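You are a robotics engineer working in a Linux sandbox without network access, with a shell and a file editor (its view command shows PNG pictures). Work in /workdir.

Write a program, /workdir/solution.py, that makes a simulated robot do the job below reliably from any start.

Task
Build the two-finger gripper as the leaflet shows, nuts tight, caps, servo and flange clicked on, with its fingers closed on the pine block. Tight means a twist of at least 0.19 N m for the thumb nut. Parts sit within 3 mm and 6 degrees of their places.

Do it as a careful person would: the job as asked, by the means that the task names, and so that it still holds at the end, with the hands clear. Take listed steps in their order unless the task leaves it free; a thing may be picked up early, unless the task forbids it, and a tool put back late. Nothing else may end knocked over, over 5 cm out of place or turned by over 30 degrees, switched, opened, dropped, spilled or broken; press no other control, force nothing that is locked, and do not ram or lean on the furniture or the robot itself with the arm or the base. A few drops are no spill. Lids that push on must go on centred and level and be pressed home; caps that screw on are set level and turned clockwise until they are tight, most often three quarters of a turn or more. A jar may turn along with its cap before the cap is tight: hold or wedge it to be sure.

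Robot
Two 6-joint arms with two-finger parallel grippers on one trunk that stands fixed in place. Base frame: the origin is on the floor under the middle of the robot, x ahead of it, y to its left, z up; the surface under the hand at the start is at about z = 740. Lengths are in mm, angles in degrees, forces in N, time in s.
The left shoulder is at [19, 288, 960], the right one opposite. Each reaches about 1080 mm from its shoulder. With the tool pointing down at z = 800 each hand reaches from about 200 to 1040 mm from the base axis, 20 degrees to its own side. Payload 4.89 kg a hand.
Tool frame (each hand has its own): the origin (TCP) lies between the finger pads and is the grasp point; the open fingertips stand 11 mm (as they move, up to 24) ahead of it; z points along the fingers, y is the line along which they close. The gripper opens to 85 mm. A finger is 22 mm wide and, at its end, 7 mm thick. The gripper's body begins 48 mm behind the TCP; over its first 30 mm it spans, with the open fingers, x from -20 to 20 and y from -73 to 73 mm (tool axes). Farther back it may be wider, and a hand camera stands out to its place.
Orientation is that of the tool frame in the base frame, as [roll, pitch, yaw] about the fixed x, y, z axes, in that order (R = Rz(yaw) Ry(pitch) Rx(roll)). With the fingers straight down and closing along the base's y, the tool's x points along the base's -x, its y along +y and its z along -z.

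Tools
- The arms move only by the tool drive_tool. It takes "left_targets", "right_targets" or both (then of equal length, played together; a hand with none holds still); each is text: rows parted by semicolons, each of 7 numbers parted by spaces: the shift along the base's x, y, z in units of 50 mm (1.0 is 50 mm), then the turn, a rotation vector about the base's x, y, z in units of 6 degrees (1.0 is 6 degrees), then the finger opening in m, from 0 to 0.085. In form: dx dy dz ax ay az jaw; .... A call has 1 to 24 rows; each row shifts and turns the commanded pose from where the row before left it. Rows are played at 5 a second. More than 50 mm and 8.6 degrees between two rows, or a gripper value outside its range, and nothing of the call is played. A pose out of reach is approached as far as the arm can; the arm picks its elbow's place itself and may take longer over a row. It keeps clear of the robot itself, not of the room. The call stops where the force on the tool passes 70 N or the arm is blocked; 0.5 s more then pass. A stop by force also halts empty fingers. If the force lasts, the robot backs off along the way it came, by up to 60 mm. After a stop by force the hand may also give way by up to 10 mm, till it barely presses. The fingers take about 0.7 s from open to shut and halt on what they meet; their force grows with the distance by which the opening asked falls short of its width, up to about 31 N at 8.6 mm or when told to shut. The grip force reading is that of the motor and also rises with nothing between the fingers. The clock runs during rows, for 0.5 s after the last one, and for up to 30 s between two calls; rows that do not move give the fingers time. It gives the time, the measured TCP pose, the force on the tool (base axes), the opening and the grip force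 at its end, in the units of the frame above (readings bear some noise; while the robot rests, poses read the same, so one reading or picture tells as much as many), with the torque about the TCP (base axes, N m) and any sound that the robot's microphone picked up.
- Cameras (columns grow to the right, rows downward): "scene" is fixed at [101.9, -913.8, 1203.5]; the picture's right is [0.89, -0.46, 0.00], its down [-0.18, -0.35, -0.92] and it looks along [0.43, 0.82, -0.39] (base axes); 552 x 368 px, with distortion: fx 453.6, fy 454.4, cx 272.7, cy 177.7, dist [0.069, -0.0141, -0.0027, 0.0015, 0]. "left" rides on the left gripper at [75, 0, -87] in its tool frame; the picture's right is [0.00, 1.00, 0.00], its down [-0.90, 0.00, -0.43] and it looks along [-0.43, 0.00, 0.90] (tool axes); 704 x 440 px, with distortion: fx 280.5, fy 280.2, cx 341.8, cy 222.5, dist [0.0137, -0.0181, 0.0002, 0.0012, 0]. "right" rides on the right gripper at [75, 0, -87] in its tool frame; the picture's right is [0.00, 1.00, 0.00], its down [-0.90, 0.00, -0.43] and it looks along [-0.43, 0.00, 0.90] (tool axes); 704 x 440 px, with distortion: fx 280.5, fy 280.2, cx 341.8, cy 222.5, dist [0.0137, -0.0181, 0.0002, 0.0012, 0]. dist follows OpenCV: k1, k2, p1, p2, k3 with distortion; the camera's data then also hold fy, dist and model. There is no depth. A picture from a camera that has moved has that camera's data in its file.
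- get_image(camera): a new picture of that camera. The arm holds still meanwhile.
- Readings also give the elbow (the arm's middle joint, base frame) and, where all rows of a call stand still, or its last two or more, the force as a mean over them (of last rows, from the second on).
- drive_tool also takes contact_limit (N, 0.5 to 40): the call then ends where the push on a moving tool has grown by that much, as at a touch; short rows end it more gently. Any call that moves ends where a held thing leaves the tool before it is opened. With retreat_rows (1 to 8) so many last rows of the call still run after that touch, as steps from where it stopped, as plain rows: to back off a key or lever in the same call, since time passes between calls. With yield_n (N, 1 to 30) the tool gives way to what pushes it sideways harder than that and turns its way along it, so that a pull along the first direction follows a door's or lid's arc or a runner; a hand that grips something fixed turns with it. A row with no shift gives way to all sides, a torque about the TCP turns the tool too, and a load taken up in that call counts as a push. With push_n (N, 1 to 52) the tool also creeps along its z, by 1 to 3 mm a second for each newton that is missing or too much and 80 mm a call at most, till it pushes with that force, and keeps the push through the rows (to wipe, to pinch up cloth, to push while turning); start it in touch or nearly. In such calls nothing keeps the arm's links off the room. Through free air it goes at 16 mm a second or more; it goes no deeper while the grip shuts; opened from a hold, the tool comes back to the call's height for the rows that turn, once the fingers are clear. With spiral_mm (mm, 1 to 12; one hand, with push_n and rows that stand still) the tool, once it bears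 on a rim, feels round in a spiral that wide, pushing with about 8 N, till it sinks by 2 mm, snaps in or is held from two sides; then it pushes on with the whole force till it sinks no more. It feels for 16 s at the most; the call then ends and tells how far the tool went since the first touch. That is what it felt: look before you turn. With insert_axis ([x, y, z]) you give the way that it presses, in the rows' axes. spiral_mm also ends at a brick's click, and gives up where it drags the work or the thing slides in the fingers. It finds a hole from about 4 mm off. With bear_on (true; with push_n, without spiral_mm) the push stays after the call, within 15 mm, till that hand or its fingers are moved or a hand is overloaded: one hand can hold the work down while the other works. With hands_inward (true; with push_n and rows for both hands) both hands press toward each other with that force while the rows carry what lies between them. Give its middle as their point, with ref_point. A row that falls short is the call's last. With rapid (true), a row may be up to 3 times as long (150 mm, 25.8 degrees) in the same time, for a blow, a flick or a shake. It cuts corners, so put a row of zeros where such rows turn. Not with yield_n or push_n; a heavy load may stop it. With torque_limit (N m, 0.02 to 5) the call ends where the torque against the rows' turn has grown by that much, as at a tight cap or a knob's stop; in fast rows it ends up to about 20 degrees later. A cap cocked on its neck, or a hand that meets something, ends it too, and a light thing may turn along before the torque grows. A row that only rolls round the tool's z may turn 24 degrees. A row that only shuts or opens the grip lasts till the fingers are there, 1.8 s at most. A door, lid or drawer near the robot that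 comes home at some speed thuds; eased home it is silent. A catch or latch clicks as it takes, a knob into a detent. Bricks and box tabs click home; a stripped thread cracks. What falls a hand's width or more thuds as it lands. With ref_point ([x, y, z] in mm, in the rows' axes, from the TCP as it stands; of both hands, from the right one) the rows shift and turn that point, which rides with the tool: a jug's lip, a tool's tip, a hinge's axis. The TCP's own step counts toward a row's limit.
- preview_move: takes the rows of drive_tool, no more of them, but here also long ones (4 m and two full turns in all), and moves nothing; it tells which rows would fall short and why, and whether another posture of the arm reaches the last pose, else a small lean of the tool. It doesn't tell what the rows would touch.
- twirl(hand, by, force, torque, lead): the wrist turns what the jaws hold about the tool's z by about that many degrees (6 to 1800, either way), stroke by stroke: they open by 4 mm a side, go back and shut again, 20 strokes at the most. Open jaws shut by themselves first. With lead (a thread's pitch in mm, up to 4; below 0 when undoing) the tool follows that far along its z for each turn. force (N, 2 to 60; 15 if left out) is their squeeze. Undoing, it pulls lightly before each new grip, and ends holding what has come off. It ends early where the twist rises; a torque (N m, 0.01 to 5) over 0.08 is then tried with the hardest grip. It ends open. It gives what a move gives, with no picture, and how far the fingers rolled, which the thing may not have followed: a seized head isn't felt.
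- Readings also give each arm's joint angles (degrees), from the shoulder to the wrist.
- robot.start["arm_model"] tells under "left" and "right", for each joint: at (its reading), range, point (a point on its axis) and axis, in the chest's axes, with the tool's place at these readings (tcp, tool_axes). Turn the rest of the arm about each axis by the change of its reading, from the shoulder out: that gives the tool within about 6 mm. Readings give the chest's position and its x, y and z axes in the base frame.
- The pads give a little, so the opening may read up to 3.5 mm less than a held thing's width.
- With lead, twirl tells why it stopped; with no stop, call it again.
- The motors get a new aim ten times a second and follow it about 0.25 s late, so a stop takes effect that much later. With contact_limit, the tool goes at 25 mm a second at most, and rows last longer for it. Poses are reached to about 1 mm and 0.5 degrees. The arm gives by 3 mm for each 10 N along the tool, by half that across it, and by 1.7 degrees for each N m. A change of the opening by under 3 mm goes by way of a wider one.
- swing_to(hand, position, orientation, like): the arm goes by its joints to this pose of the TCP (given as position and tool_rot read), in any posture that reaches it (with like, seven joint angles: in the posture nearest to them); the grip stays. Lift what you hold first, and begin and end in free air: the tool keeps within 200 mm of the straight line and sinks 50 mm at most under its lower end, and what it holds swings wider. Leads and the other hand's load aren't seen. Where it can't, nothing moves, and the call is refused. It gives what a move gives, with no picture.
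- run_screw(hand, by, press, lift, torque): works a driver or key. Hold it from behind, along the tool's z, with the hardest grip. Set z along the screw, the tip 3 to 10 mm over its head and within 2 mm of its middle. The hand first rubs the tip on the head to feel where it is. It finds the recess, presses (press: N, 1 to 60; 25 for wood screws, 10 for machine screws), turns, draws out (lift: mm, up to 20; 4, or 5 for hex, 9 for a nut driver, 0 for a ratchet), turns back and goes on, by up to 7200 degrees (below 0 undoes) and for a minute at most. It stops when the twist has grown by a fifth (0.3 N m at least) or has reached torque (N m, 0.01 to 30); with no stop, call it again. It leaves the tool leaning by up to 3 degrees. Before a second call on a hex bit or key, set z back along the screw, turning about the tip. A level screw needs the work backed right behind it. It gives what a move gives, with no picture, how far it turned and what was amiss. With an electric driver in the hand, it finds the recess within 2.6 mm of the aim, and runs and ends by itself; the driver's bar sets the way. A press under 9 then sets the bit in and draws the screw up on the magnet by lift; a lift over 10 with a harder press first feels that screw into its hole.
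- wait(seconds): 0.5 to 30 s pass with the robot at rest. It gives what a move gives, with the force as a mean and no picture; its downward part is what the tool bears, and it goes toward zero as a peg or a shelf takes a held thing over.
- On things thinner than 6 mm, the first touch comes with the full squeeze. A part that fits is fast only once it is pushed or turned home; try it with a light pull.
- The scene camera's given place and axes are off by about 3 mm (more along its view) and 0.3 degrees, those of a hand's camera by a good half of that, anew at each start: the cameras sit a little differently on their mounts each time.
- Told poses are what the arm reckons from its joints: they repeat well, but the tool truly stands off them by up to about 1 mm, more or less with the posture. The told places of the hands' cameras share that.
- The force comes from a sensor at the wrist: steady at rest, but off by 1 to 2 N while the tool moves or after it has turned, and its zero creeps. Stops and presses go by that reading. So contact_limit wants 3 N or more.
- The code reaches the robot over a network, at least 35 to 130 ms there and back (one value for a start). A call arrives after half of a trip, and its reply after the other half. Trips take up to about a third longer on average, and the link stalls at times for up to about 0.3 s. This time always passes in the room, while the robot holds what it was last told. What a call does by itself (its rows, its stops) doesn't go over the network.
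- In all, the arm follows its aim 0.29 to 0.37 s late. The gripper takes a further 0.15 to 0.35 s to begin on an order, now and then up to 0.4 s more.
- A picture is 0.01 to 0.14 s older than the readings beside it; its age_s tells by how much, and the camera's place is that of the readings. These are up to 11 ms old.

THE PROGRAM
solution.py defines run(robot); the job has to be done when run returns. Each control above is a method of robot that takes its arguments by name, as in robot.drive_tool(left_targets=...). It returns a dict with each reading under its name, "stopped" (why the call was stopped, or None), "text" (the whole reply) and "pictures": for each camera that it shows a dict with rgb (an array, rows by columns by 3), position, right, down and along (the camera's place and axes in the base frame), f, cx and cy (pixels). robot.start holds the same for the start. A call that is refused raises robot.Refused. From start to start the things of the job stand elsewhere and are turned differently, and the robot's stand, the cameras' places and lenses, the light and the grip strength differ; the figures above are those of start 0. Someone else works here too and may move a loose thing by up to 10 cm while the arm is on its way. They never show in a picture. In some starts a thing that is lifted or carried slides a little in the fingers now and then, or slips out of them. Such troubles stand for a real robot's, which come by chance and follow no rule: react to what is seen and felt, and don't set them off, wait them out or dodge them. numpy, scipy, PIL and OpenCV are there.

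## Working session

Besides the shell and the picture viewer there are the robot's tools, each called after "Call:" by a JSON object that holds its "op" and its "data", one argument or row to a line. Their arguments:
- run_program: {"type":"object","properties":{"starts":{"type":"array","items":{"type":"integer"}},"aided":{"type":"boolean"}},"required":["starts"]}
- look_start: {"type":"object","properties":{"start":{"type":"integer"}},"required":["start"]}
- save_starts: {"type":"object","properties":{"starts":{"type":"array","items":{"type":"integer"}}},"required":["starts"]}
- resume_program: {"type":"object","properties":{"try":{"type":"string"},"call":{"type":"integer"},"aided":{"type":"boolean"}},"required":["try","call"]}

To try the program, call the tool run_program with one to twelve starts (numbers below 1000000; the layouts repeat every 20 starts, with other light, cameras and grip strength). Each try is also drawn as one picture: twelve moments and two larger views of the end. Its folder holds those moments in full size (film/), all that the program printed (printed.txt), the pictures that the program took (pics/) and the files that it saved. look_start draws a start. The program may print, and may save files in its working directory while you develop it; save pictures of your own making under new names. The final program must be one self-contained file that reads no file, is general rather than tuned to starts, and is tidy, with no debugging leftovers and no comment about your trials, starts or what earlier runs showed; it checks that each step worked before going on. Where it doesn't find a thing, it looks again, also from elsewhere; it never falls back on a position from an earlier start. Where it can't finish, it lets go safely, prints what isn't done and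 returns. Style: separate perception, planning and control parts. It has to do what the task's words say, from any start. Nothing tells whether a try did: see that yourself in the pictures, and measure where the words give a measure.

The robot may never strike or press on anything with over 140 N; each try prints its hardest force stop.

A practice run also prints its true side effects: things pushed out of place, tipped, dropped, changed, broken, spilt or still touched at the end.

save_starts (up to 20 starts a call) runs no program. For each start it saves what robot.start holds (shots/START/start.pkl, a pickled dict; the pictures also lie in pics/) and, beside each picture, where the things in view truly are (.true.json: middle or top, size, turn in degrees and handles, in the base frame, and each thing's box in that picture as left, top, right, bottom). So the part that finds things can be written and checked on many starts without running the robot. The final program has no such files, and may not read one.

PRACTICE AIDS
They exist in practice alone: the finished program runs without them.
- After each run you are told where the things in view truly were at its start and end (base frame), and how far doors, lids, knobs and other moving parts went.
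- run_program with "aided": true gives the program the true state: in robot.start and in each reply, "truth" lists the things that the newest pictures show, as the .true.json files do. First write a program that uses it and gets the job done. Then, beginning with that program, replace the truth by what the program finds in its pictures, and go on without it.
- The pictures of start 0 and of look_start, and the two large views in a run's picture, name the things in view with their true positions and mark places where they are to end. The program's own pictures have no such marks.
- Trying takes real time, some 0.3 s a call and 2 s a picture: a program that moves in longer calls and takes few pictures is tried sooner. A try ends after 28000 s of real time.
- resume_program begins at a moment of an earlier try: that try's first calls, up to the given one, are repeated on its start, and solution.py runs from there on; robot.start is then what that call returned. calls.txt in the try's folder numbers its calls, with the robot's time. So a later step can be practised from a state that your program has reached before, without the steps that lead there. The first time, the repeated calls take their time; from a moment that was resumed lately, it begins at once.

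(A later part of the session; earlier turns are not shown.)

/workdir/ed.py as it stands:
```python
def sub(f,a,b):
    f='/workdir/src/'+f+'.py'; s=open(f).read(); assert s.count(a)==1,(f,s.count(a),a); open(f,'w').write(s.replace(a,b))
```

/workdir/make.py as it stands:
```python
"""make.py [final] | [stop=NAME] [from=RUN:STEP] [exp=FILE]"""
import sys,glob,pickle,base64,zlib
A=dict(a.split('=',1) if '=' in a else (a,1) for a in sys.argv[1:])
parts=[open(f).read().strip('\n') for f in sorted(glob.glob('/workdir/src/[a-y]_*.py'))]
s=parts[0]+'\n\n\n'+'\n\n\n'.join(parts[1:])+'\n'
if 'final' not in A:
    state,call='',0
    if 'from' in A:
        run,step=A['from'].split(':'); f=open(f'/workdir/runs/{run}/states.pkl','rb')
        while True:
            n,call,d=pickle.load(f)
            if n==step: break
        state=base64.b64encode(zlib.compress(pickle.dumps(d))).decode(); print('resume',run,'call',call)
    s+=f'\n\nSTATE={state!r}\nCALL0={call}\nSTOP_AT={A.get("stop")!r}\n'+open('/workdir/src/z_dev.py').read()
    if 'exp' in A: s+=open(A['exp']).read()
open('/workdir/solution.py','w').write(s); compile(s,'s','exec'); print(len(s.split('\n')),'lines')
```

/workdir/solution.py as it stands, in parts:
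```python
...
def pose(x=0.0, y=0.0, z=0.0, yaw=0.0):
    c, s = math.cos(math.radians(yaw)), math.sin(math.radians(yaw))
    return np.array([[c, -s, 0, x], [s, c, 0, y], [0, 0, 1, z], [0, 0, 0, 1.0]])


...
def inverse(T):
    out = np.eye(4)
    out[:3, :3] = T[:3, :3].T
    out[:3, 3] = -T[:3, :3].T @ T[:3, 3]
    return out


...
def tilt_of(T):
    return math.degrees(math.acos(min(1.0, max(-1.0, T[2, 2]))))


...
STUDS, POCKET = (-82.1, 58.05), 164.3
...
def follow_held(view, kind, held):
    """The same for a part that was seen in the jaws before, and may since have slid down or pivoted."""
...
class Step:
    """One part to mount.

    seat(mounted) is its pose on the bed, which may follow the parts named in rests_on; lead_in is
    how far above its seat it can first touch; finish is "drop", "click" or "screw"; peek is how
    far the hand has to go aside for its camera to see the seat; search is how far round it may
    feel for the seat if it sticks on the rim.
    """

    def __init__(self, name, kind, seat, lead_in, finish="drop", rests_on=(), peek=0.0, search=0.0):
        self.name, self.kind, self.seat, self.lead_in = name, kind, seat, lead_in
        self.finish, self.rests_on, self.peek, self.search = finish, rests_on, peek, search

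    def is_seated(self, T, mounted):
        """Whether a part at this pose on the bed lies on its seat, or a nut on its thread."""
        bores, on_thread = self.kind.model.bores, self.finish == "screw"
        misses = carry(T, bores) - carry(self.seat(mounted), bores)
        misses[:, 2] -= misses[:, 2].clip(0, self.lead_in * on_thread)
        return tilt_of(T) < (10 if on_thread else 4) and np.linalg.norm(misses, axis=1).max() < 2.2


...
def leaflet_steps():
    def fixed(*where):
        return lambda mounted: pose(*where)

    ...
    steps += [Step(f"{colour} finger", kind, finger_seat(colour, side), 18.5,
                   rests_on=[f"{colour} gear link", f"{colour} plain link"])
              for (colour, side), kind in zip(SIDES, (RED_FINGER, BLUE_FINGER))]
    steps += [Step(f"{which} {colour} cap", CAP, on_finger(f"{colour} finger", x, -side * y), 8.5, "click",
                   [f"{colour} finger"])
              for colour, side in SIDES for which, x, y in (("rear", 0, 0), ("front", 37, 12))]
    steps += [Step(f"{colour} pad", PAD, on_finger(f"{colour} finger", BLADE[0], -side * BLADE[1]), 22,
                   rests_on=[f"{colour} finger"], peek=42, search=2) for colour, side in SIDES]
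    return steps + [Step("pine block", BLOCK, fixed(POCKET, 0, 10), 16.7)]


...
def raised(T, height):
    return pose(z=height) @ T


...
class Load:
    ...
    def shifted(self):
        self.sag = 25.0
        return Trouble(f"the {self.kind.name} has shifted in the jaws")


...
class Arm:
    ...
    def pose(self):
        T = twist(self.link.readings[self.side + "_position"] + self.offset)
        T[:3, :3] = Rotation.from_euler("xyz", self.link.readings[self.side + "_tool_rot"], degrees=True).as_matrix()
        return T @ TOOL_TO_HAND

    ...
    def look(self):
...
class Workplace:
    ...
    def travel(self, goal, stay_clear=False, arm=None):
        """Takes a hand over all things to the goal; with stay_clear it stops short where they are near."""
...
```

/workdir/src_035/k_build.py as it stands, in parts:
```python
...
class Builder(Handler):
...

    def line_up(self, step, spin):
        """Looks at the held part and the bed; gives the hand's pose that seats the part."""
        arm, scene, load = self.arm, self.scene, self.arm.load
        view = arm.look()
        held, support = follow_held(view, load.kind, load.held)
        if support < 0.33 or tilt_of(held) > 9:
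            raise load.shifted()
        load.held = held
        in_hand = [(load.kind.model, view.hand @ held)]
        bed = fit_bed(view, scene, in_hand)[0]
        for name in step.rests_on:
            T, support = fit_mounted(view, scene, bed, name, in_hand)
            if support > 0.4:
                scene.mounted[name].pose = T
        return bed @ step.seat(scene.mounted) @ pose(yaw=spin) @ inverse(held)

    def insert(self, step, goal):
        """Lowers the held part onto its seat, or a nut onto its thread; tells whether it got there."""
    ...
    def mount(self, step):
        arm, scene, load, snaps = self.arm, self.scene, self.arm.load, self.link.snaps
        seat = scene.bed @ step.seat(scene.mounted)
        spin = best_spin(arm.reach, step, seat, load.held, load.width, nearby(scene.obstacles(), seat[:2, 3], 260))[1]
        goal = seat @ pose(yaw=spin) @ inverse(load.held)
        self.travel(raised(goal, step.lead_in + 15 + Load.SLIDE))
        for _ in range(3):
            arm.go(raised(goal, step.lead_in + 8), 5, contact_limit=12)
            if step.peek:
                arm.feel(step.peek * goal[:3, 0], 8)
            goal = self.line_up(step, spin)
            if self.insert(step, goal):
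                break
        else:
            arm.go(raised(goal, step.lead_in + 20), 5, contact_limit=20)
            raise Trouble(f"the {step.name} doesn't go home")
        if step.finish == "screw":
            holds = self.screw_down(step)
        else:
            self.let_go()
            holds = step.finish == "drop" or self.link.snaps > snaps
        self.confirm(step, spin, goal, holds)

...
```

View /workdir/tmp/a.png

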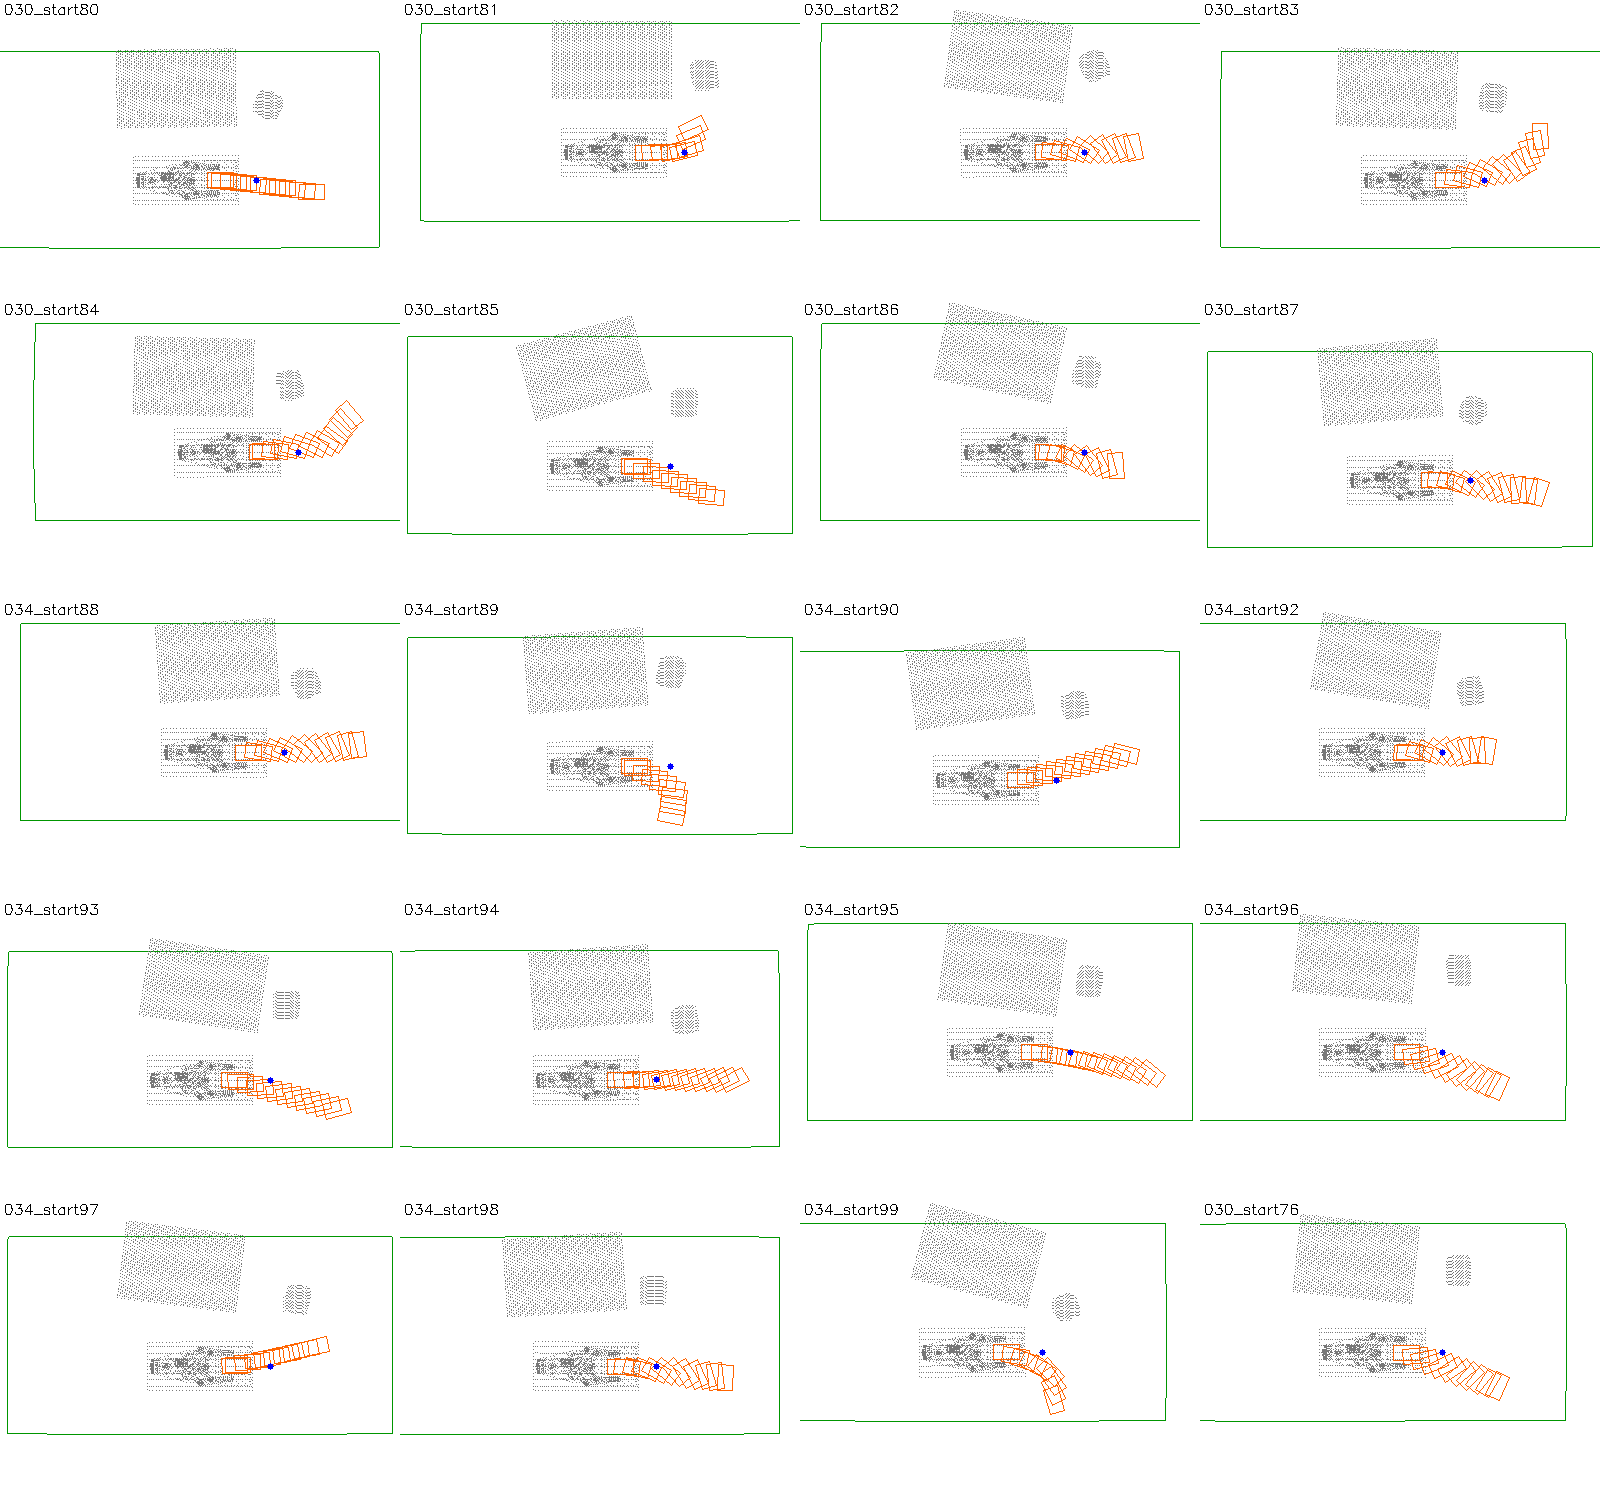

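```bash
cd /workdir; python - <<'E'
from ed import sub
sub('k_build','''    def line_up(self, step, spin):
        """Looks at the held part and the bed; gives the hand's pose that seats the part."""
        arm, scene, load = self.arm, self.scene, self.arm.load
        view = arm.look()
        held, support = follow_held(view, load.kind, load.held)
        if support < 0.33 or tilt_of(held) > 9:
            raise load.shifted()
        load.held = held
        in_hand = [(load.kind.model, view.hand @ held)]
''','''    def look_at_load(self):
        """Takes a picture, and notes how the held part sits in the jaws."""
        view, load = self.arm.look(), self.arm.load
        held, support = follow_held(view, load.kind, load.held)
        if support < 0.33 or tilt_of(held) > 9:
            raise load.shifted()
        load.held = held
        return view

    def line_up(self, step, spin):
        """Looks at the held part and the bed; gives the hand's pose that seats the part."""
        view, scene, load = self.look_at_load(), self.scene, self.arm.load
        in_hand = [(load.kind.model, view.hand @ load.held)]
''')
sub('k_build','''pose(yaw=spin) @ inverse(held)

    def insert''','''pose(yaw=spin) @ inverse(load.held)

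    def insert''')
sub('k_build','''        goal = seat @ pose(yaw=spin) @ inverse(load.held)
        self.travel(raised(goal, step.lead_in + 15''','''        if step.run_up:
            self.travel(seat @ pose(step.run_up, 0, 14, spin) @ inverse(load.held), stay_clear=True)
            self.look_at_load()
        goal = seat @ pose(yaw=spin) @ inverse(load.held)
        self.travel(raised(goal, step.lead_in + 15''')
sub('g_plan','''    feel for the seat if it sticks on the rim.
''','''    feel for the seat if it sticks on the rim; run_up is how far before its seat a tall part is
    squared up and looked at, so that it crosses the bed's edge end on and can't topple there.
''')
sub('g_plan','''rests_on=(), peek=0.0, search=0.0):
        self.name, self.kind, self.seat, self.lead_in = name, kind, seat, lead_in
        self.finish, self.rests_on, self.peek, self.search = finish, rests_on, peek, search
''','''rests_on=(), peek=0.0, search=0.0, run_up=0.0):
        self.name, self.kind, self.seat, self.lead_in = name, kind, seat, lead_in
        self.finish, self.rests_on, self.peek, self.search, self.run_up = finish, rests_on, peek, search, run_up
''')
sub('g_plan','fixed(POCKET, 0, 10), 16.7)]','fixed(POCKET, 0, 10), 16.7, run_up=145)]')
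E
diff src/k_build.py src_035/k_build.py; python make.py; wc -l solution.py
```

```text
12,14c12,15
<     def look_at_load(self):
<         """Takes a picture, and notes how the held part sits in the jaws."""
<         view, load = self.arm.look(), self.arm.load
---
>     def line_up(self, step, spin):
>         """Looks at the held part and the bed; gives the hand's pose that seats the part."""
>         arm, scene, load = self.arm, self.scene, self.arm.load
>         view = arm.look()
19,24c20
<         return view
< 
<     def line_up(self, step, spin):
<         """Looks at the held part and the bed; gives the hand's pose that seats the part."""
<         view, scene, load = self.look_at_load(), self.scene, self.arm.load
<         in_hand = [(load.kind.model, view.hand @ load.held)]
---
>         in_hand = [(load.kind.model, view.hand @ held)]
30c26
<         return bed @ step.seat(scene.mounted) @ pose(yaw=spin) @ inverse(load.held)
---
>         return bed @ step.seat(scene.mounted) @ pose(yaw=spin) @ inverse(held)
90,92d85
<         if step.run_up:
<             self.travel(seat @ pose(step.run_up, 0, 14, spin) @ inverse(load.held), stay_clear=True)
<             self.look_at_load()
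2660 lines
2659 solution.py
```

```bash
cd /workdir; python - <<'E'
from ed import sub
sub('g_plan',"crosses the bed's edge end on and can't topple there.","crosses the bed's edge end on.")
E
python make.py; python -c "
import solution" && echo ok
```

```text
2660 lines
ok
```

Call:
{"op": "run_program", "data": {
  "starts": [112,113,114,115,116,117,118,119,120,121,122,123]
}}

```text
start 112: the program ran to its end; ended at 1392 s after 596 calls; force stops 0; side effects: none; picture: runs/036_start112/film.png
truly, at the start (base frame, mm): blue gear link middle [555.0, 632.0, 754.0], turned -161.0 degrees; plain link middle [680.0, 330.0, 754.0], turned 108.0 degrees; blue finger middle [579.0, 439.0, 756.0], turned -43.0 degrees; finger pad middle [462.0, 385.0, 752.0], turned -119.0 degrees; red gear link middle [701.0, -181.0, 754.0], turned 101.0 degrees; plain link middle [578.0, -138.0, 754.0], turned -177.0 degrees; red finger middle [505.0, -224.0, 756.0], turned -92.0 degrees; finger pad middle [526.0, -403.0, 752.0], turned 71.0 degrees; drive pinion middle [402.0, 123.0, 752.0], turned 38.0 degrees; gear cover middle [819.0, 452.0, 747.0], turned -62.0 degrees; pine block middle [601.0, -313.0, 786.0], turned -9.0 degrees; pivot cap middle [449.0, 327.0, 748.0], turned 31.0 degrees; pivot cap middle [529.0, 358.0, 748.0], turned 122.0 degrees; thumb nut middle [454.0, 38.0, 749.0], turned 132.0 degrees; pivot cap middle [381.0, -109.0, 748.0], turned 132.0 degrees; pivot cap middle [463.0, -37.0, 748.0], turned 15.0 degrees
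truly, at the end (base frame, mm): blue gear link middle [628.0, 124.0, 770.0], turned -60.0 degrees; plain link middle [621.0, 79.0, 770.0], turned -60.0 degrees; blue finger middle [640.0, 38.0, 782.0], turned -91.0 degrees; finger pad middle [632.0, -6.0, 788.0], turned 90.0 degrees; red gear link middle [562.0, 124.0, 770.0], turned -121.0 degrees; red finger middle [549.0, 39.0, 782.0], turned -90.0 degrees; finger pad middle [557.0, -5.0, 788.0], turned 90.0 degrees; drive pinion middle [607.0, 177.0, 768.0], turned 171.0 degrees; gear cover middle [595.0, 152.0, 774.0], turned -90.0 degrees; pine block middle [594.0, -25.0, 796.0], turned 90.0 degrees; pivot cap middle [543.0, 93.0, 784.0], turned 73.0 degrees; pivot cap middle [555.0, 56.0, 784.0], turned 104.0 degrees; thumb nut middle [595.0, 222.0, 783.0], turned -89.0 degrees; pivot cap middle [647.0, 92.0, 784.0], turned 137.0 degrees; pivot cap middle [635.0, 55.0, 784.0], turned -26.0 degrees; thumb nut middle [595.0, 82.0, 783.0], turned 121.0 degrees
calls 596 step end real 1869

start 113: the program ran to its end; ended at 1443 s after 629 calls; force stops 0; side effects: none; picture: runs/036_start113/film.png
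truly, at the start (base frame, mm): blue gear link middle [700.0, 352.0, 754.0], turned -56.0 degrees; plain link middle [639.0, 154.0, 754.0], turned -86.0 degrees; blue finger middle [508.0, 326.0, 756.0], turned -22.0 degrees; finger pad middle [350.0, 14.0, 752.0], turned -151.0 degrees; red gear link middle [587.0, -272.0, 754.0], turned -165.0 degrees; plain link middle [289.0, -35.0, 754.0], turned -109.0 degrees; red finger middle [439.0, -277.0, 756.0], turned -26.0 degrees; finger pad middle [319.0, -334.0, 752.0], turned -115.0 degrees; drive pinion middle [396.0, 295.0, 752.0], turned 89.0 degrees; gear cover middle [590.0, 471.0, 747.0], turned 1.0 degrees; pine block middle [393.0, -494.0, 786.0], turned -75.0 degrees; pivot cap middle [325.0, 195.0, 748.0], turned -31.0 degrees; pivot cap middle [351.0, 252.0, 748.0], turned -24.0 degrees; thumb nut middle [294.0, -125.0, 749.0], turned 102.0 degrees; pivot cap middle [344.0, -90.0, 748.0], turned -34.0 degrees; pivot cap middle [460.0, -350.0, 748.0], turned -174.0 degrees
truly, at the end (base frame, mm): blue gear link middle [528.0, 24.0, 770.0], turned -59.0 degrees; plain link middle [521.0, -21.0, 770.0], turned -59.0 degrees; blue finger middle [541.0, -62.0, 782.0], turned -90.0 degrees; finger pad middle [458.0, -105.0, 788.0], turned 90.0 degrees; red gear link middle [462.0, 25.0, 770.0], turned -121.0 degrees; plain link middle [469.0, -20.0, 770.0], turned -121.0 degrees; red finger middle [450.0, -61.0, 782.0], turned -89.0 degrees; finger pad middle [533.0, -106.0, 788.0], turned -90.0 degrees; gear cover middle [495.0, 52.0, 774.0], turned -90.0 degrees; pine block middle [495.0, -125.0, 796.0], turned -90.0 degrees; pivot cap middle [535.0, -44.0, 784.0], turned -100.0 degrees; pivot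 cap middle [547.0, -7.0, 784.0], turned -48.0 degrees; thumb nut middle [495.0, -18.0, 783.0], turned 73.0 degrees; pivot cap middle [455.0, -44.0, 784.0], turned -133.0 degrees; pivot cap middle [443.0, -7.0, 784.0], turned -109.0 degrees; thumb nut middle [495.0, 122.0, 783.0], turned 163.0 degrees
calls 629 step end real 1947

start 114: the program ran to its end; ended at 1606 s after 688 calls; force stops 0; side effects: none; picture: runs/036_start114/film.png
truly, at the start (base frame, mm): blue gear link middle [629.0, 376.0, 754.0], turned -133.0 degrees; plain link middle [334.0, 11.0, 754.0], turned -16.0 degrees; blue finger middle [478.0, 328.0, 756.0], turned -97.0 degrees; finger pad middle [285.0, 391.0, 752.0], turned -2.0 degrees; red gear link middle [609.0, -45.0, 754.0], turned 94.0 degrees; plain link middle [583.0, -168.0, 754.0], turned -5.0 degrees; red finger middle [567.0, -338.0, 756.0], turned -71.0 degrees; finger pad middle [356.0, -315.0, 752.0], turned -109.0 degrees; drive pinion middle [354.0, 157.0, 752.0], turned -94.0 degrees; gear cover middle [416.0, 519.0, 747.0], turned -166.0 degrees; pine block middle [496.0, -484.0, 786.0], turned 119.0 degrees; pivot cap middle [333.0, 431.0, 748.0], turned 169.0 degrees; pivot cap middle [387.0, -68.0, 748.0], turned -38.0 degrees; thumb nut middle [349.0, 297.0, 749.0], turned 162.0 degrees; pivot cap middle [333.0, -49.0, 748.0], turned -135.0 degrees; pivot cap middle [401.0, -200.0, 748.0], turned -102.0 degrees
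truly, at the end (base frame, mm): blue gear link middle [529.0, 75.0, 770.0], turned -58.0 degrees; plain link middle [522.0, 30.0, 770.0], turned -58.0 degrees; blue finger middle [542.0, -11.0, 782.0], turned -91.0 degrees; finger pad middle [533.0, -55.0, 788.0], turned 90.0 degrees; red gear link middle [462.0, 74.0, 770.0], turned -120.0 degrees; plain link middle [469.0, 29.0, 770.0], turned -120.0 degrees; red finger middle [450.0, -12.0, 782.0], turned -89.0 degrees; finger pad middle [458.0, -56.0, 788.0], turned -90.0 degrees; gear cover middle [495.0, 101.0, 774.0], turned -90.0 degrees; pine block middle [496.0, -75.0, 796.0], turned 90.0 degrees; pivot cap middle [536.0, 6.0, 784.0], turned -46.0 degrees; pivot cap middle [548.0, 43.0, 784.0], turned -16.0 degrees; thumb nut middle [495.0, 32.0, 783.0], turned 104.0 degrees; pivot cap middle [443.0, 42.0, 784.0], turned -49.0 degrees; pivot cap middle [456.0, 5.0, 784.0], turned -45.0 degrees; thumb nut middle [495.0, 172.0, 783.0], turned 41.0 degrees
calls 688 step end real 2054

start 115: the program ran to its end; ended at 1423 s after 580 calls; force stops 0; side effects: none; picture: runs/036_start115/film.png
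truly, at the start (base frame, mm): blue gear link middle [658.0, 279.0, 754.0], turned 5.0 degrees; plain link middle [795.0, 304.0, 754.0], turned -139.0 degrees; blue finger middle [548.0, 330.0, 756.0], turned -85.0 degrees; finger pad middle [761.0, 397.0, 752.0], turned -62.0 degrees; red gear link middle [728.0, -304.0, 754.0], turned 75.0 degrees; plain link middle [631.0, -470.0, 754.0], turned -65.0 degrees; red finger middle [543.0, -354.0, 756.0], turned 23.0 degrees; finger pad middle [758.0, -422.0, 752.0], turned -8.0 degrees; drive pinion middle [462.0, 215.0, 752.0], turned 157.0 degrees; gear cover middle [531.0, 481.0, 747.0], turned -31.0 degrees; pine block middle [519.0, -544.0, 786.0], turned 50.0 degrees; pivot cap middle [415.0, -49.0, 748.0], turned -124.0 degrees; pivot cap middle [679.0, 200.0, 748.0], turned -163.0 degrees; thumb nut middle [474.0, -42.0, 749.0], turned 155.0 degrees; pivot cap middle [494.0, -245.0, 748.0], turned 102.0 degrees; pivot cap middle [423.0, -258.0, 748.0], turned -78.0 degrees
truly, at the end (base frame, mm): blue gear link middle [628.0, 24.0, 770.0], turned -60.0 degrees; plain link middle [621.0, -21.0, 770.0], turned -60.0 degrees; blue finger middle [641.0, -62.0, 782.0], turned -90.0 degrees; finger pad middle [633.0, -106.0, 788.0], turned 90.0 degrees; red gear link middle [562.0, 24.0, 770.0], turned -120.0 degrees; plain link middle [569.0, -21.0, 770.0], turned -120.0 degrees; red finger middle [550.0, -61.0, 782.0], turned -89.0 degrees; finger pad middle [558.0, -106.0, 788.0], turned 90.0 degrees; gear cover middle [595.0, 52.0, 774.0], turned -90.0 degrees; pine block middle [595.0, -125.0, 796.0], turned 90.0 degrees; pivot cap middle [555.0, -44.0, 784.0], turned -53.0 degrees; pivot cap middle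 [635.0, -45.0, 784.0], turned 52.0 degrees; thumb nut middle [595.0, -18.0, 783.0], turned 126.0 degrees; pivot cap middle [647.0, -8.0, 784.0], turned -43.0 degrees; pivot cap middle [543.0, -7.0, 784.0], turned -36.0 degrees; thumb nut middle [595.0, 122.0, 783.0], turned 142.0 degrees
calls 580 step end real 1770

start 116: the program ran to its end; ended at 1208 s after 540 calls; force stops 0; side effects: none; picture: runs/036_start116/film.png
truly, at the start (base frame, mm): blue gear link middle [649.0, 341.0, 754.0], turned -3.0 degrees; plain link middle [715.0, 214.0, 754.0], turned -37.0 degrees; blue finger middle [422.0, 397.0, 756.0], turned 64.0 degrees; finger pad middle [605.0, 506.0, 752.0], turned -69.0 degrees; red gear link middle [735.0, -141.0, 754.0], turned -59.0 degrees; plain link middle [672.0, -274.0, 754.0], turned -39.0 degrees; red finger middle [448.0, -104.0, 756.0], turned -87.0 degrees; finger pad middle [465.0, -244.0, 752.0], turned -61.0 degrees; drive pinion middle [432.0, 60.0, 752.0], turned -95.0 degrees; gear cover middle [587.0, 603.0, 747.0], turned 9.0 degrees; pine block middle [475.0, -353.0, 786.0], turned 155.0 degrees; pivot cap middle [397.0, 148.0, 748.0], turned 117.0 degrees; pivot cap middle [418.0, 299.0, 748.0], turned -168.0 degrees; thumb nut middle [563.0, 324.0, 749.0], turned -94.0 degrees; pivot cap middle [740.0, -31.0, 748.0], turned 48.0 degrees; pivot cap middle [387.0, -81.0, 748.0], turned 44.0 degrees
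truly, at the end (base frame, mm): blue gear link middle [628.0, 124.0, 770.0], turned -60.0 degrees; plain link middle [569.0, 80.0, 770.0], turned -121.0 degrees; blue finger middle [640.0, 38.0, 782.0], turned -91.0 degrees; finger pad middle [557.0, -5.0, 788.0], turned 90.0 degrees; red gear link middle [561.0, 125.0, 770.0], turned -121.0 degrees; plain link middle [621.0, 79.0, 770.0], turned -60.0 degrees; red finger middle [549.0, 39.0, 782.0], turned -89.0 degrees; finger pad middle [632.0, -6.0, 788.0], turned -90.0 degrees; drive pinion middle [607.0, 177.0, 768.0], turned -10.0 degrees; gear cover middle [595.0, 152.0, 774.0], turned -90.0 degrees; pine block middle [594.0, -25.0, 796.0], turned -90.0 degrees; pivot cap middle [542.0, 93.0, 784.0], turned -172.0 degrees; pivot cap middle [555.0, 56.0, 784.0], turned 173.0 degrees; thumb nut middle [595.0, 222.0, 783.0], turned -47.0 degrees; pivot cap middle [634.0, 55.0, 784.0], turned 66.0 degrees; pivot cap middle [646.0, 92.0, 784.0], turned 63.0 degrees
calls 540 step end real 1554

start 117: the program ran to its end; ended at 1568 s after 671 calls; force stops 0; side effects: none; picture: runs/036_start117/film.png
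truly, at the start (base frame, mm): blue gear link middle [506.0, 327.0, 754.0], turned -91.0 degrees; plain link middle [329.0, 357.0, 754.0], turned 97.0 degrees; blue finger middle [569.0, 236.0, 756.0], turned -178.0 degrees; finger pad middle [680.0, 259.0, 752.0], turned 76.0 degrees; red gear link middle [535.0, -248.0, 754.0], turned -143.0 degrees; plain link middle [664.0, -83.0, 754.0], turned -48.0 degrees; red finger middle [488.0, -382.0, 756.0], turned -171.0 degrees; finger pad middle [364.0, -510.0, 752.0], turned -165.0 degrees; drive pinion middle [688.0, 106.0, 752.0], turned 27.0 degrees; gear cover middle [467.0, 472.0, 747.0], turned -140.0 degrees; pine block middle [615.0, -416.0, 786.0], turned 102.0 degrees; pivot cap middle [432.0, 236.0, 748.0], turned 174.0 degrees; pivot cap middle [424.0, -73.0, 748.0], turned 76.0 degrees; thumb nut middle [396.0, -151.0, 749.0], turned 34.0 degrees; pivot cap middle [386.0, -38.0, 748.0], turned 124.0 degrees; pivot cap middle [388.0, -458.0, 748.0], turned -55.0 degrees
truly, at the end (base frame, mm): blue gear link middle [579.0, 24.0, 770.0], turned -58.0 degrees; plain link middle [572.0, -20.0, 770.0], turned -58.0 degrees; blue finger middle [592.0, -61.0, 782.0], turned -91.0 degrees; finger pad middle [583.0, -105.0, 788.0], turned -91.0 degrees; red gear link middle [512.0, 24.0, 770.0], turned -121.0 degrees; plain link middle [519.0, -20.0, 770.0], turned -121.0 degrees; red finger middle [500.0, -61.0, 782.0], turned -89.0 degrees; finger pad middle [508.0, -105.0, 788.0], turned -90.0 degrees; gear cover middle [546.0, 52.0, 774.0], turned -90.0 degrees; pine block middle [546.0, -125.0, 796.0], turned 90.0 degrees; pivot cap middle [586.0, -44.0, 784.0], turned 149.0 degrees; pivot cap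 middle [505.0, -44.0, 784.0], turned 26.0 degrees; thumb nut middle [545.0, -18.0, 783.0], turned -162.0 degrees; pivot cap middle [492.0, -7.0, 784.0], turned 14.0 degrees; pivot cap middle [598.0, -7.0, 784.0], turned -65.0 degrees; thumb nut middle [545.0, 122.0, 783.0], turned 136.0 degrees
calls 671 step end real 2057

start 118: the program ran to its end; ended at 1743 s after 716 calls; force stops 0; side effects: none; picture: runs/036_start118/film.png
truly, at the start (base frame, mm): blue gear link middle [711.0, 389.0, 754.0], turned -9.0 degrees; plain link middle [362.0, 262.0, 754.0], turned 154.0 degrees; blue finger middle [508.0, 283.0, 756.0], turned 167.0 degrees; finger pad middle [374.0, 321.0, 752.0], turned 92.0 degrees; red gear link middle [640.0, -367.0, 754.0], turned -102.0 degrees; plain link middle [509.0, -321.0, 754.0], turned 10.0 degrees; red finger middle [398.0, -464.0, 756.0], turned 96.0 degrees; finger pad middle [548.0, -183.0, 752.0], turned 14.0 degrees; drive pinion middle [369.0, -224.0, 752.0], turned 116.0 degrees; gear cover middle [603.0, 560.0, 747.0], turned -51.0 degrees; pine block middle [504.0, -452.0, 786.0], turned 180.0 degrees; pivot cap middle [386.0, 382.0, 748.0], turned 71.0 degrees; pivot cap middle [392.0, 203.0, 748.0], turned 155.0 degrees; thumb nut middle [620.0, 281.0, 749.0], turned 154.0 degrees; pivot cap middle [456.0, -219.0, 748.0], turned -17.0 degrees; pivot cap middle [355.0, -147.0, 748.0], turned 153.0 degrees
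truly, at the end (base frame, mm): blue gear link middle [579.0, 74.0, 770.0], turned -59.0 degrees; plain link middle [571.0, 29.0, 770.0], turned -59.0 degrees; blue finger middle [591.0, -11.0, 782.0], turned -90.0 degrees; finger pad middle [583.0, -55.0, 788.0], turned -90.0 degrees; red gear link middle [512.0, 74.0, 770.0], turned -120.0 degrees; plain link middle [519.0, 29.0, 770.0], turned -120.0 degrees; red finger middle [500.0, -12.0, 782.0], turned -89.0 degrees; finger pad middle [508.0, -56.0, 788.0], turned 90.0 degrees; drive pinion middle [557.0, 127.0, 768.0], turned 169.0 degrees; gear cover middle [545.0, 102.0, 774.0], turned -90.0 degrees; pine block middle [546.0, -75.0, 796.0], turned 90.0 degrees; pivot cap middle [506.0, 5.0, 784.0], turned 21.0 degrees; pivot cap middle [494.0, 42.0, 784.0], turned -150.0 degrees; thumb nut middle [545.0, 172.0, 783.0], turned -171.0 degrees; pivot cap middle [598.0, 43.0, 784.0], turned 19.0 degrees; pivot cap middle [586.0, 6.0, 784.0], turned 129.0 degrees
calls 716 step end real 2255

start 119: the program ran to its end; ended at 1174 s after 514 calls; force stops 0; side effects: none; picture: runs/036_start119/film.png
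truly, at the start (base frame, mm): blue gear link middle [697.0, 488.0, 754.0], turned 65.0 degrees; plain link middle [388.0, 449.0, 754.0], turned 79.0 degrees; blue finger middle [531.0, 424.0, 756.0], turned 56.0 degrees; finger pad middle [398.0, 207.0, 752.0], turned 109.0 degrees; red gear link middle [594.0, -243.0, 754.0], turned -16.0 degrees; plain link middle [459.0, -331.0, 754.0], turned -66.0 degrees; red finger middle [669.0, -431.0, 756.0], turned 86.0 degrees; finger pad middle [525.0, -169.0, 752.0], turned -179.0 degrees; drive pinion middle [713.0, 56.0, 752.0], turned 56.0 degrees; gear cover middle [516.0, 582.0, 747.0], turned 29.0 degrees; pine block middle [422.0, -195.0, 786.0], turned -164.0 degrees; pivot cap middle [728.0, 207.0, 748.0], turned -66.0 degrees; pivot cap middle [443.0, 391.0, 748.0], turned -73.0 degrees; thumb nut middle [787.0, 349.0, 749.0], turned -176.0 degrees; pivot cap middle [462.0, 37.0, 748.0], turned 43.0 degrees; pivot cap middle [430.0, -67.0, 748.0], turned 152.0 degrees
truly, at the end (base frame, mm): blue gear link middle [629.0, 124.0, 770.0], turned -58.0 degrees; plain link middle [622.0, 79.0, 770.0], turned -58.0 degrees; blue finger middle [642.0, 39.0, 782.0], turned -91.0 degrees; finger pad middle [558.0, -5.0, 788.0], turned -90.0 degrees; red gear link middle [562.0, 124.0, 770.0], turned -121.0 degrees; red finger middle [550.0, 39.0, 782.0], turned -89.0 degrees; finger pad middle [633.0, -5.0, 788.0], turned -90.0 degrees; drive pinion middle [607.0, 177.0, 768.0], turned 97.0 degrees; gear cover middle [596.0, 152.0, 774.0], turned -90.0 degrees; pine block middle [596.0, -25.0, 796.0], turned -90.0 degrees; pivot cap middle [636.0, 56.0, 784.0], turned -77.0 degrees; pivot cap middle [555.0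, 56.0, 784.0], turned -75.0 degrees; thumb nut middle [595.0, 82.0, 783.0], turned 131.0 degrees; pivot cap middle [543.0, 93.0, 784.0], turned 114.0 degrees; pivot cap middle [648.0, 93.0, 784.0], turned 172.0 degrees; thumb nut middle [595.0, 222.0, 783.0], turned 71.0 degrees
calls 514 step end real 1498

start 120: the program ran to its end; ended at 1307 s after 556 calls; force stops 0; side effects: none; picture: runs/036_start120/film.png
truly, at the start (base frame, mm): blue gear link middle [634.0, 258.0, 754.0], turned -97.0 degrees; plain link middle [645.0, 94.0, 754.0], turned 78.0 degrees; blue finger middle [379.0, 376.0, 756.0], turned -88.0 degrees; finger pad middle [443.0, 510.0, 752.0], turned -44.0 degrees; red gear link middle [599.0, -393.0, 754.0], turned 5.0 degrees; plain link middle [332.0, -60.0, 754.0], turned -9.0 degrees; red finger middle [505.0, -260.0, 756.0], turned 20.0 degrees; finger pad middle [466.0, -497.0, 752.0], turned 132.0 degrees; drive pinion middle [352.0, -118.0, 752.0], turned 160.0 degrees; gear cover middle [626.0, 419.0, 747.0], turned -154.0 degrees; pine block middle [453.0, -404.0, 786.0], turned -92.0 degrees; pivot cap middle [360.0, 9.0, 748.0], turned 128.0 degrees; pivot cap middle [361.0, 193.0, 748.0], turned 32.0 degrees; thumb nut middle [392.0, -206.0, 749.0], turned 164.0 degrees; pivot cap middle [369.0, -302.0, 748.0], turned -111.0 degrees; pivot cap middle [601.0, -325.0, 748.0], turned -31.0 degrees
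truly, at the end (base frame, mm): blue gear link middle [528.0, 74.0, 770.0], turned -60.0 degrees; plain link middle [521.0, 29.0, 770.0], turned -60.0 degrees; blue finger middle [540.0, -12.0, 782.0], turned -91.0 degrees; finger pad middle [457.0, -55.0, 788.0], turned 90.0 degrees; red gear link middle [462.0, 75.0, 770.0], turned -121.0 degrees; plain link middle [469.0, 30.0, 770.0], turned -121.0 degrees; red finger middle [449.0, -11.0, 782.0], turned -89.0 degrees; gear cover middle [495.0, 102.0, 774.0], turned -90.0 degrees; pine block middle [494.0, -75.0, 796.0], turned -90.0 degrees; pivot cap middle [443.0, 43.0, 784.0], turned -171.0 degrees; pivot cap middle [454.0, 6.0, 784.0], turned 27.0 degrees; thumb nut middle [495.0, 172.0, 783.0], turned -62.0 degrees; pivot cap middle [546.0, 42.0, 784.0], turned -60.0 degrees; pivot cap middle [534.0, 5.0, 784.0], turned -11.0 degrees; thumb nut middle [495.0, 32.0, 783.0], turned -75.0 degrees; servo motor middle [507.0, 117.0, 796.0], turned -90.0 degrees
calls 556 step end real 1670

start 121: the program ran to its end; ended at 1131 s after 504 calls; force stops 0; side effects: none; picture: runs/036_start121/film.png
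truly, at the start (base frame, mm): blue gear link middle [573.0, 322.0, 754.0], turned 66.0 degrees; plain link middle [736.0, 205.0, 754.0], turned 49.0 degrees; blue finger middle [426.0, 165.0, 756.0], turned -52.0 degrees; finger pad middle [639.0, 157.0, 752.0], turned 169.0 degrees; red gear link middle [426.0, -309.0, 754.0], turned 66.0 degrees; plain link middle [489.0, -498.0, 754.0], turned 19.0 degrees; red finger middle [437.0, -415.0, 756.0], turned -14.0 degrees; finger pad middle [510.0, -571.0, 752.0], turned -170.0 degrees; drive pinion middle [446.0, 309.0, 752.0], turned -40.0 degrees; gear cover middle [642.0, 482.0, 747.0], turned -172.0 degrees; pine block middle [683.0, -336.0, 786.0], turned 115.0 degrees; pivot cap middle [739.0, 139.0, 748.0], turned -163.0 degrees; pivot cap middle [593.0, 208.0, 748.0], turned 4.0 degrees; thumb nut middle [417.0, 255.0, 749.0], turned -7.0 degrees; pivot cap middle [384.0, -34.0, 748.0], turned 179.0 degrees; pivot cap middle [471.0, -17.0, 748.0], turned 3.0 degrees
truly, at the end (base frame, mm): blue gear link middle [628.0, -26.0, 770.0], turned -59.0 degrees; plain link middle [621.0, -71.0, 770.0], turned -59.0 degrees; blue finger middle [641.0, -111.0, 782.0], turned -91.0 degrees; finger pad middle [633.0, -155.0, 788.0], turned -90.0 degrees; red gear link middle [561.0, -26.0, 770.0], turned -121.0 degrees; plain link middle [569.0, -70.0, 770.0], turned -121.0 degrees; red finger middle [550.0, -111.0, 782.0], turned -89.0 degrees; finger pad middle [558.0, -155.0, 788.0], turned -90.0 degrees; gear cover middle [595.0, 2.0, 774.0], turned -90.0 degrees; pine block middle [596.0, -175.0, 796.0], turned 90.0 degrees; pivot cap middle [636.0, -94.0, 784.0], turned -158.0 degrees; pivot cap middle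 [648.0, -57.0, 784.0], turned -96.0 degrees; thumb nut middle [595.0, 72.0, 783.0], turned -148.0 degrees; pivot cap middle [542.0, -57.0, 784.0], turned -111.0 degrees; pivot cap middle [555.0, -94.0, 784.0], turned 13.0 degrees; thumb nut middle [595.0, -68.0, 783.0], turned 50.0 degrees
calls 504 step end real 1462

start 122: the program ran to its end; ended at 1199 s after 527 calls; force stops 0; side effects: none; picture: runs/036_start122/film.png
truly, at the start (base frame, mm): blue gear link middle [836.0, 249.0, 754.0], turned -19.0 degrees; plain link middle [414.0, 3.0, 754.0], turned 24.0 degrees; blue finger middle [588.0, 257.0, 756.0], turned -67.0 degrees; finger pad middle [395.0, -95.0, 752.0], turned -25.0 degrees; red gear link middle [459.0, -535.0, 754.0], turned 65.0 degrees; plain link middle [732.0, -352.0, 754.0], turned 71.0 degrees; red finger middle [467.0, -375.0, 756.0], turned 69.0 degrees; finger pad middle [588.0, -393.0, 752.0], turned 104.0 degrees; drive pinion middle [535.0, -275.0, 752.0], turned -99.0 degrees; gear cover middle [648.0, 446.0, 747.0], turned -83.0 degrees; pine block middle [613.0, -481.0, 786.0], turned -170.0 degrees; pivot cap middle [412.0, 215.0, 748.0], turned 119.0 degrees; pivot cap middle [694.0, 237.0, 748.0], turned 35.0 degrees; thumb nut middle [493.0, 308.0, 749.0], turned -70.0 degrees; pivot cap middle [586.0, -277.0, 748.0], turned -18.0 degrees; pivot cap middle [400.0, -346.0, 748.0], turned 176.0 degrees
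truly, at the end (base frame, mm): blue gear link middle [628.0, -26.0, 770.0], turned -59.0 degrees; plain link middle [569.0, -71.0, 770.0], turned -120.0 degrees; blue finger middle [641.0, -111.0, 782.0], turned -90.0 degrees; finger pad middle [633.0, -156.0, 788.0], turned -90.0 degrees; red gear link middle [562.0, -26.0, 770.0], turned -121.0 degrees; plain link middle [621.0, -71.0, 770.0], turned -59.0 degrees; red finger middle [550.0, -111.0, 782.0], turned -89.0 degrees; finger pad middle [558.0, -156.0, 788.0], turned 90.0 degrees; drive pinion middle [607.0, 27.0, 768.0], turned 26.0 degrees; gear cover middle [595.0, 2.0, 774.0], turned -90.0 degrees; pine block middle [596.0, -175.0, 796.0], turned -90.0 degrees; pivot cap middle [647.0, -57.0, 784.0], turned 169.0 degrees; pivot cap middle [635.0, -94.0, 784.0], turned -125.0 degrees; thumb nut middle [595.0, 72.0, 783.0], turned -48.0 degrees; pivot cap middle [555.0, -94.0, 784.0], turned 68.0 degrees; pivot cap middle [543.0, -57.0, 784.0], turned -128.0 degrees
calls 527 step end real 1617

start 123: the program ran to its end; ended at 1433 s after 637 calls; force stops 0; side effects: none; picture: runs/036_start123/film.png
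truly, at the start (base frame, mm): blue gear link middle [619.0, 290.0, 754.0], turned -122.0 degrees; plain link middle [277.0, 235.0, 754.0], turned -96.0 degrees; blue finger middle [385.0, 208.0, 756.0], turned 179.0 degrees; finger pad middle [523.0, 271.0, 752.0], turned 28.0 degrees; red gear link middle [633.0, -310.0, 754.0], turned 46.0 degrees; plain link middle [376.0, -200.0, 754.0], turned -56.0 degrees; red finger middle [416.0, -402.0, 756.0], turned -106.0 degrees; finger pad middle [310.0, -325.0, 752.0], turned 118.0 degrees; drive pinion middle [349.0, 86.0, 752.0], turned -88.0 degrees; gear cover middle [401.0, 355.0, 747.0], turned -144.0 degrees; pine block middle [653.0, -507.0, 786.0], turned 2.0 degrees; pivot cap middle [638.0, 16.0, 748.0], turned -140.0 degrees; pivot cap middle [497.0, 169.0, 748.0], turned -98.0 degrees; thumb nut middle [616.0, 128.0, 749.0], turned 143.0 degrees; pivot cap middle [385.0, -33.0, 748.0], turned -130.0 degrees; pivot cap middle [366.0, -139.0, 748.0], turned 51.0 degrees
truly, at the end (base frame, mm): blue gear link middle [529.0, -26.0, 770.0], turned -58.0 degrees; plain link middle [469.0, -71.0, 770.0], turned -120.0 degrees; blue finger middle [541.0, -111.0, 782.0], turned -91.0 degrees; finger pad middle [457.0, -156.0, 788.0], turned -90.0 degrees; red gear link middle [462.0, -26.0, 770.0], turned -120.0 degrees; plain link middle [521.0, -70.0, 770.0], turned -59.0 degrees; red finger middle [450.0, -111.0, 782.0], turned -90.0 degrees; finger pad middle [533.0, -155.0, 788.0], turned -90.0 degrees; gear cover middle [495.0, 1.0, 774.0], turned -90.0 degrees; pine block middle [495.0, -175.0, 796.0], turned 90.0 degrees; pivot cap middle [536.0, -94.0, 784.0], turned 163.0 degrees; pivot cap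 middle [443.0, -58.0, 784.0], turned 124.0 degrees; thumb nut middle [495.0, -68.0, 783.0], turned 105.0 degrees; pivot cap middle [455.0, -94.0, 784.0], turned -134.0 degrees; pivot cap middle [548.0, -57.0, 784.0], turned 69.0 degrees; thumb nut middle [495.0, 72.0, 783.0], turned 39.0 degrees
calls 637 step end real 1882
```

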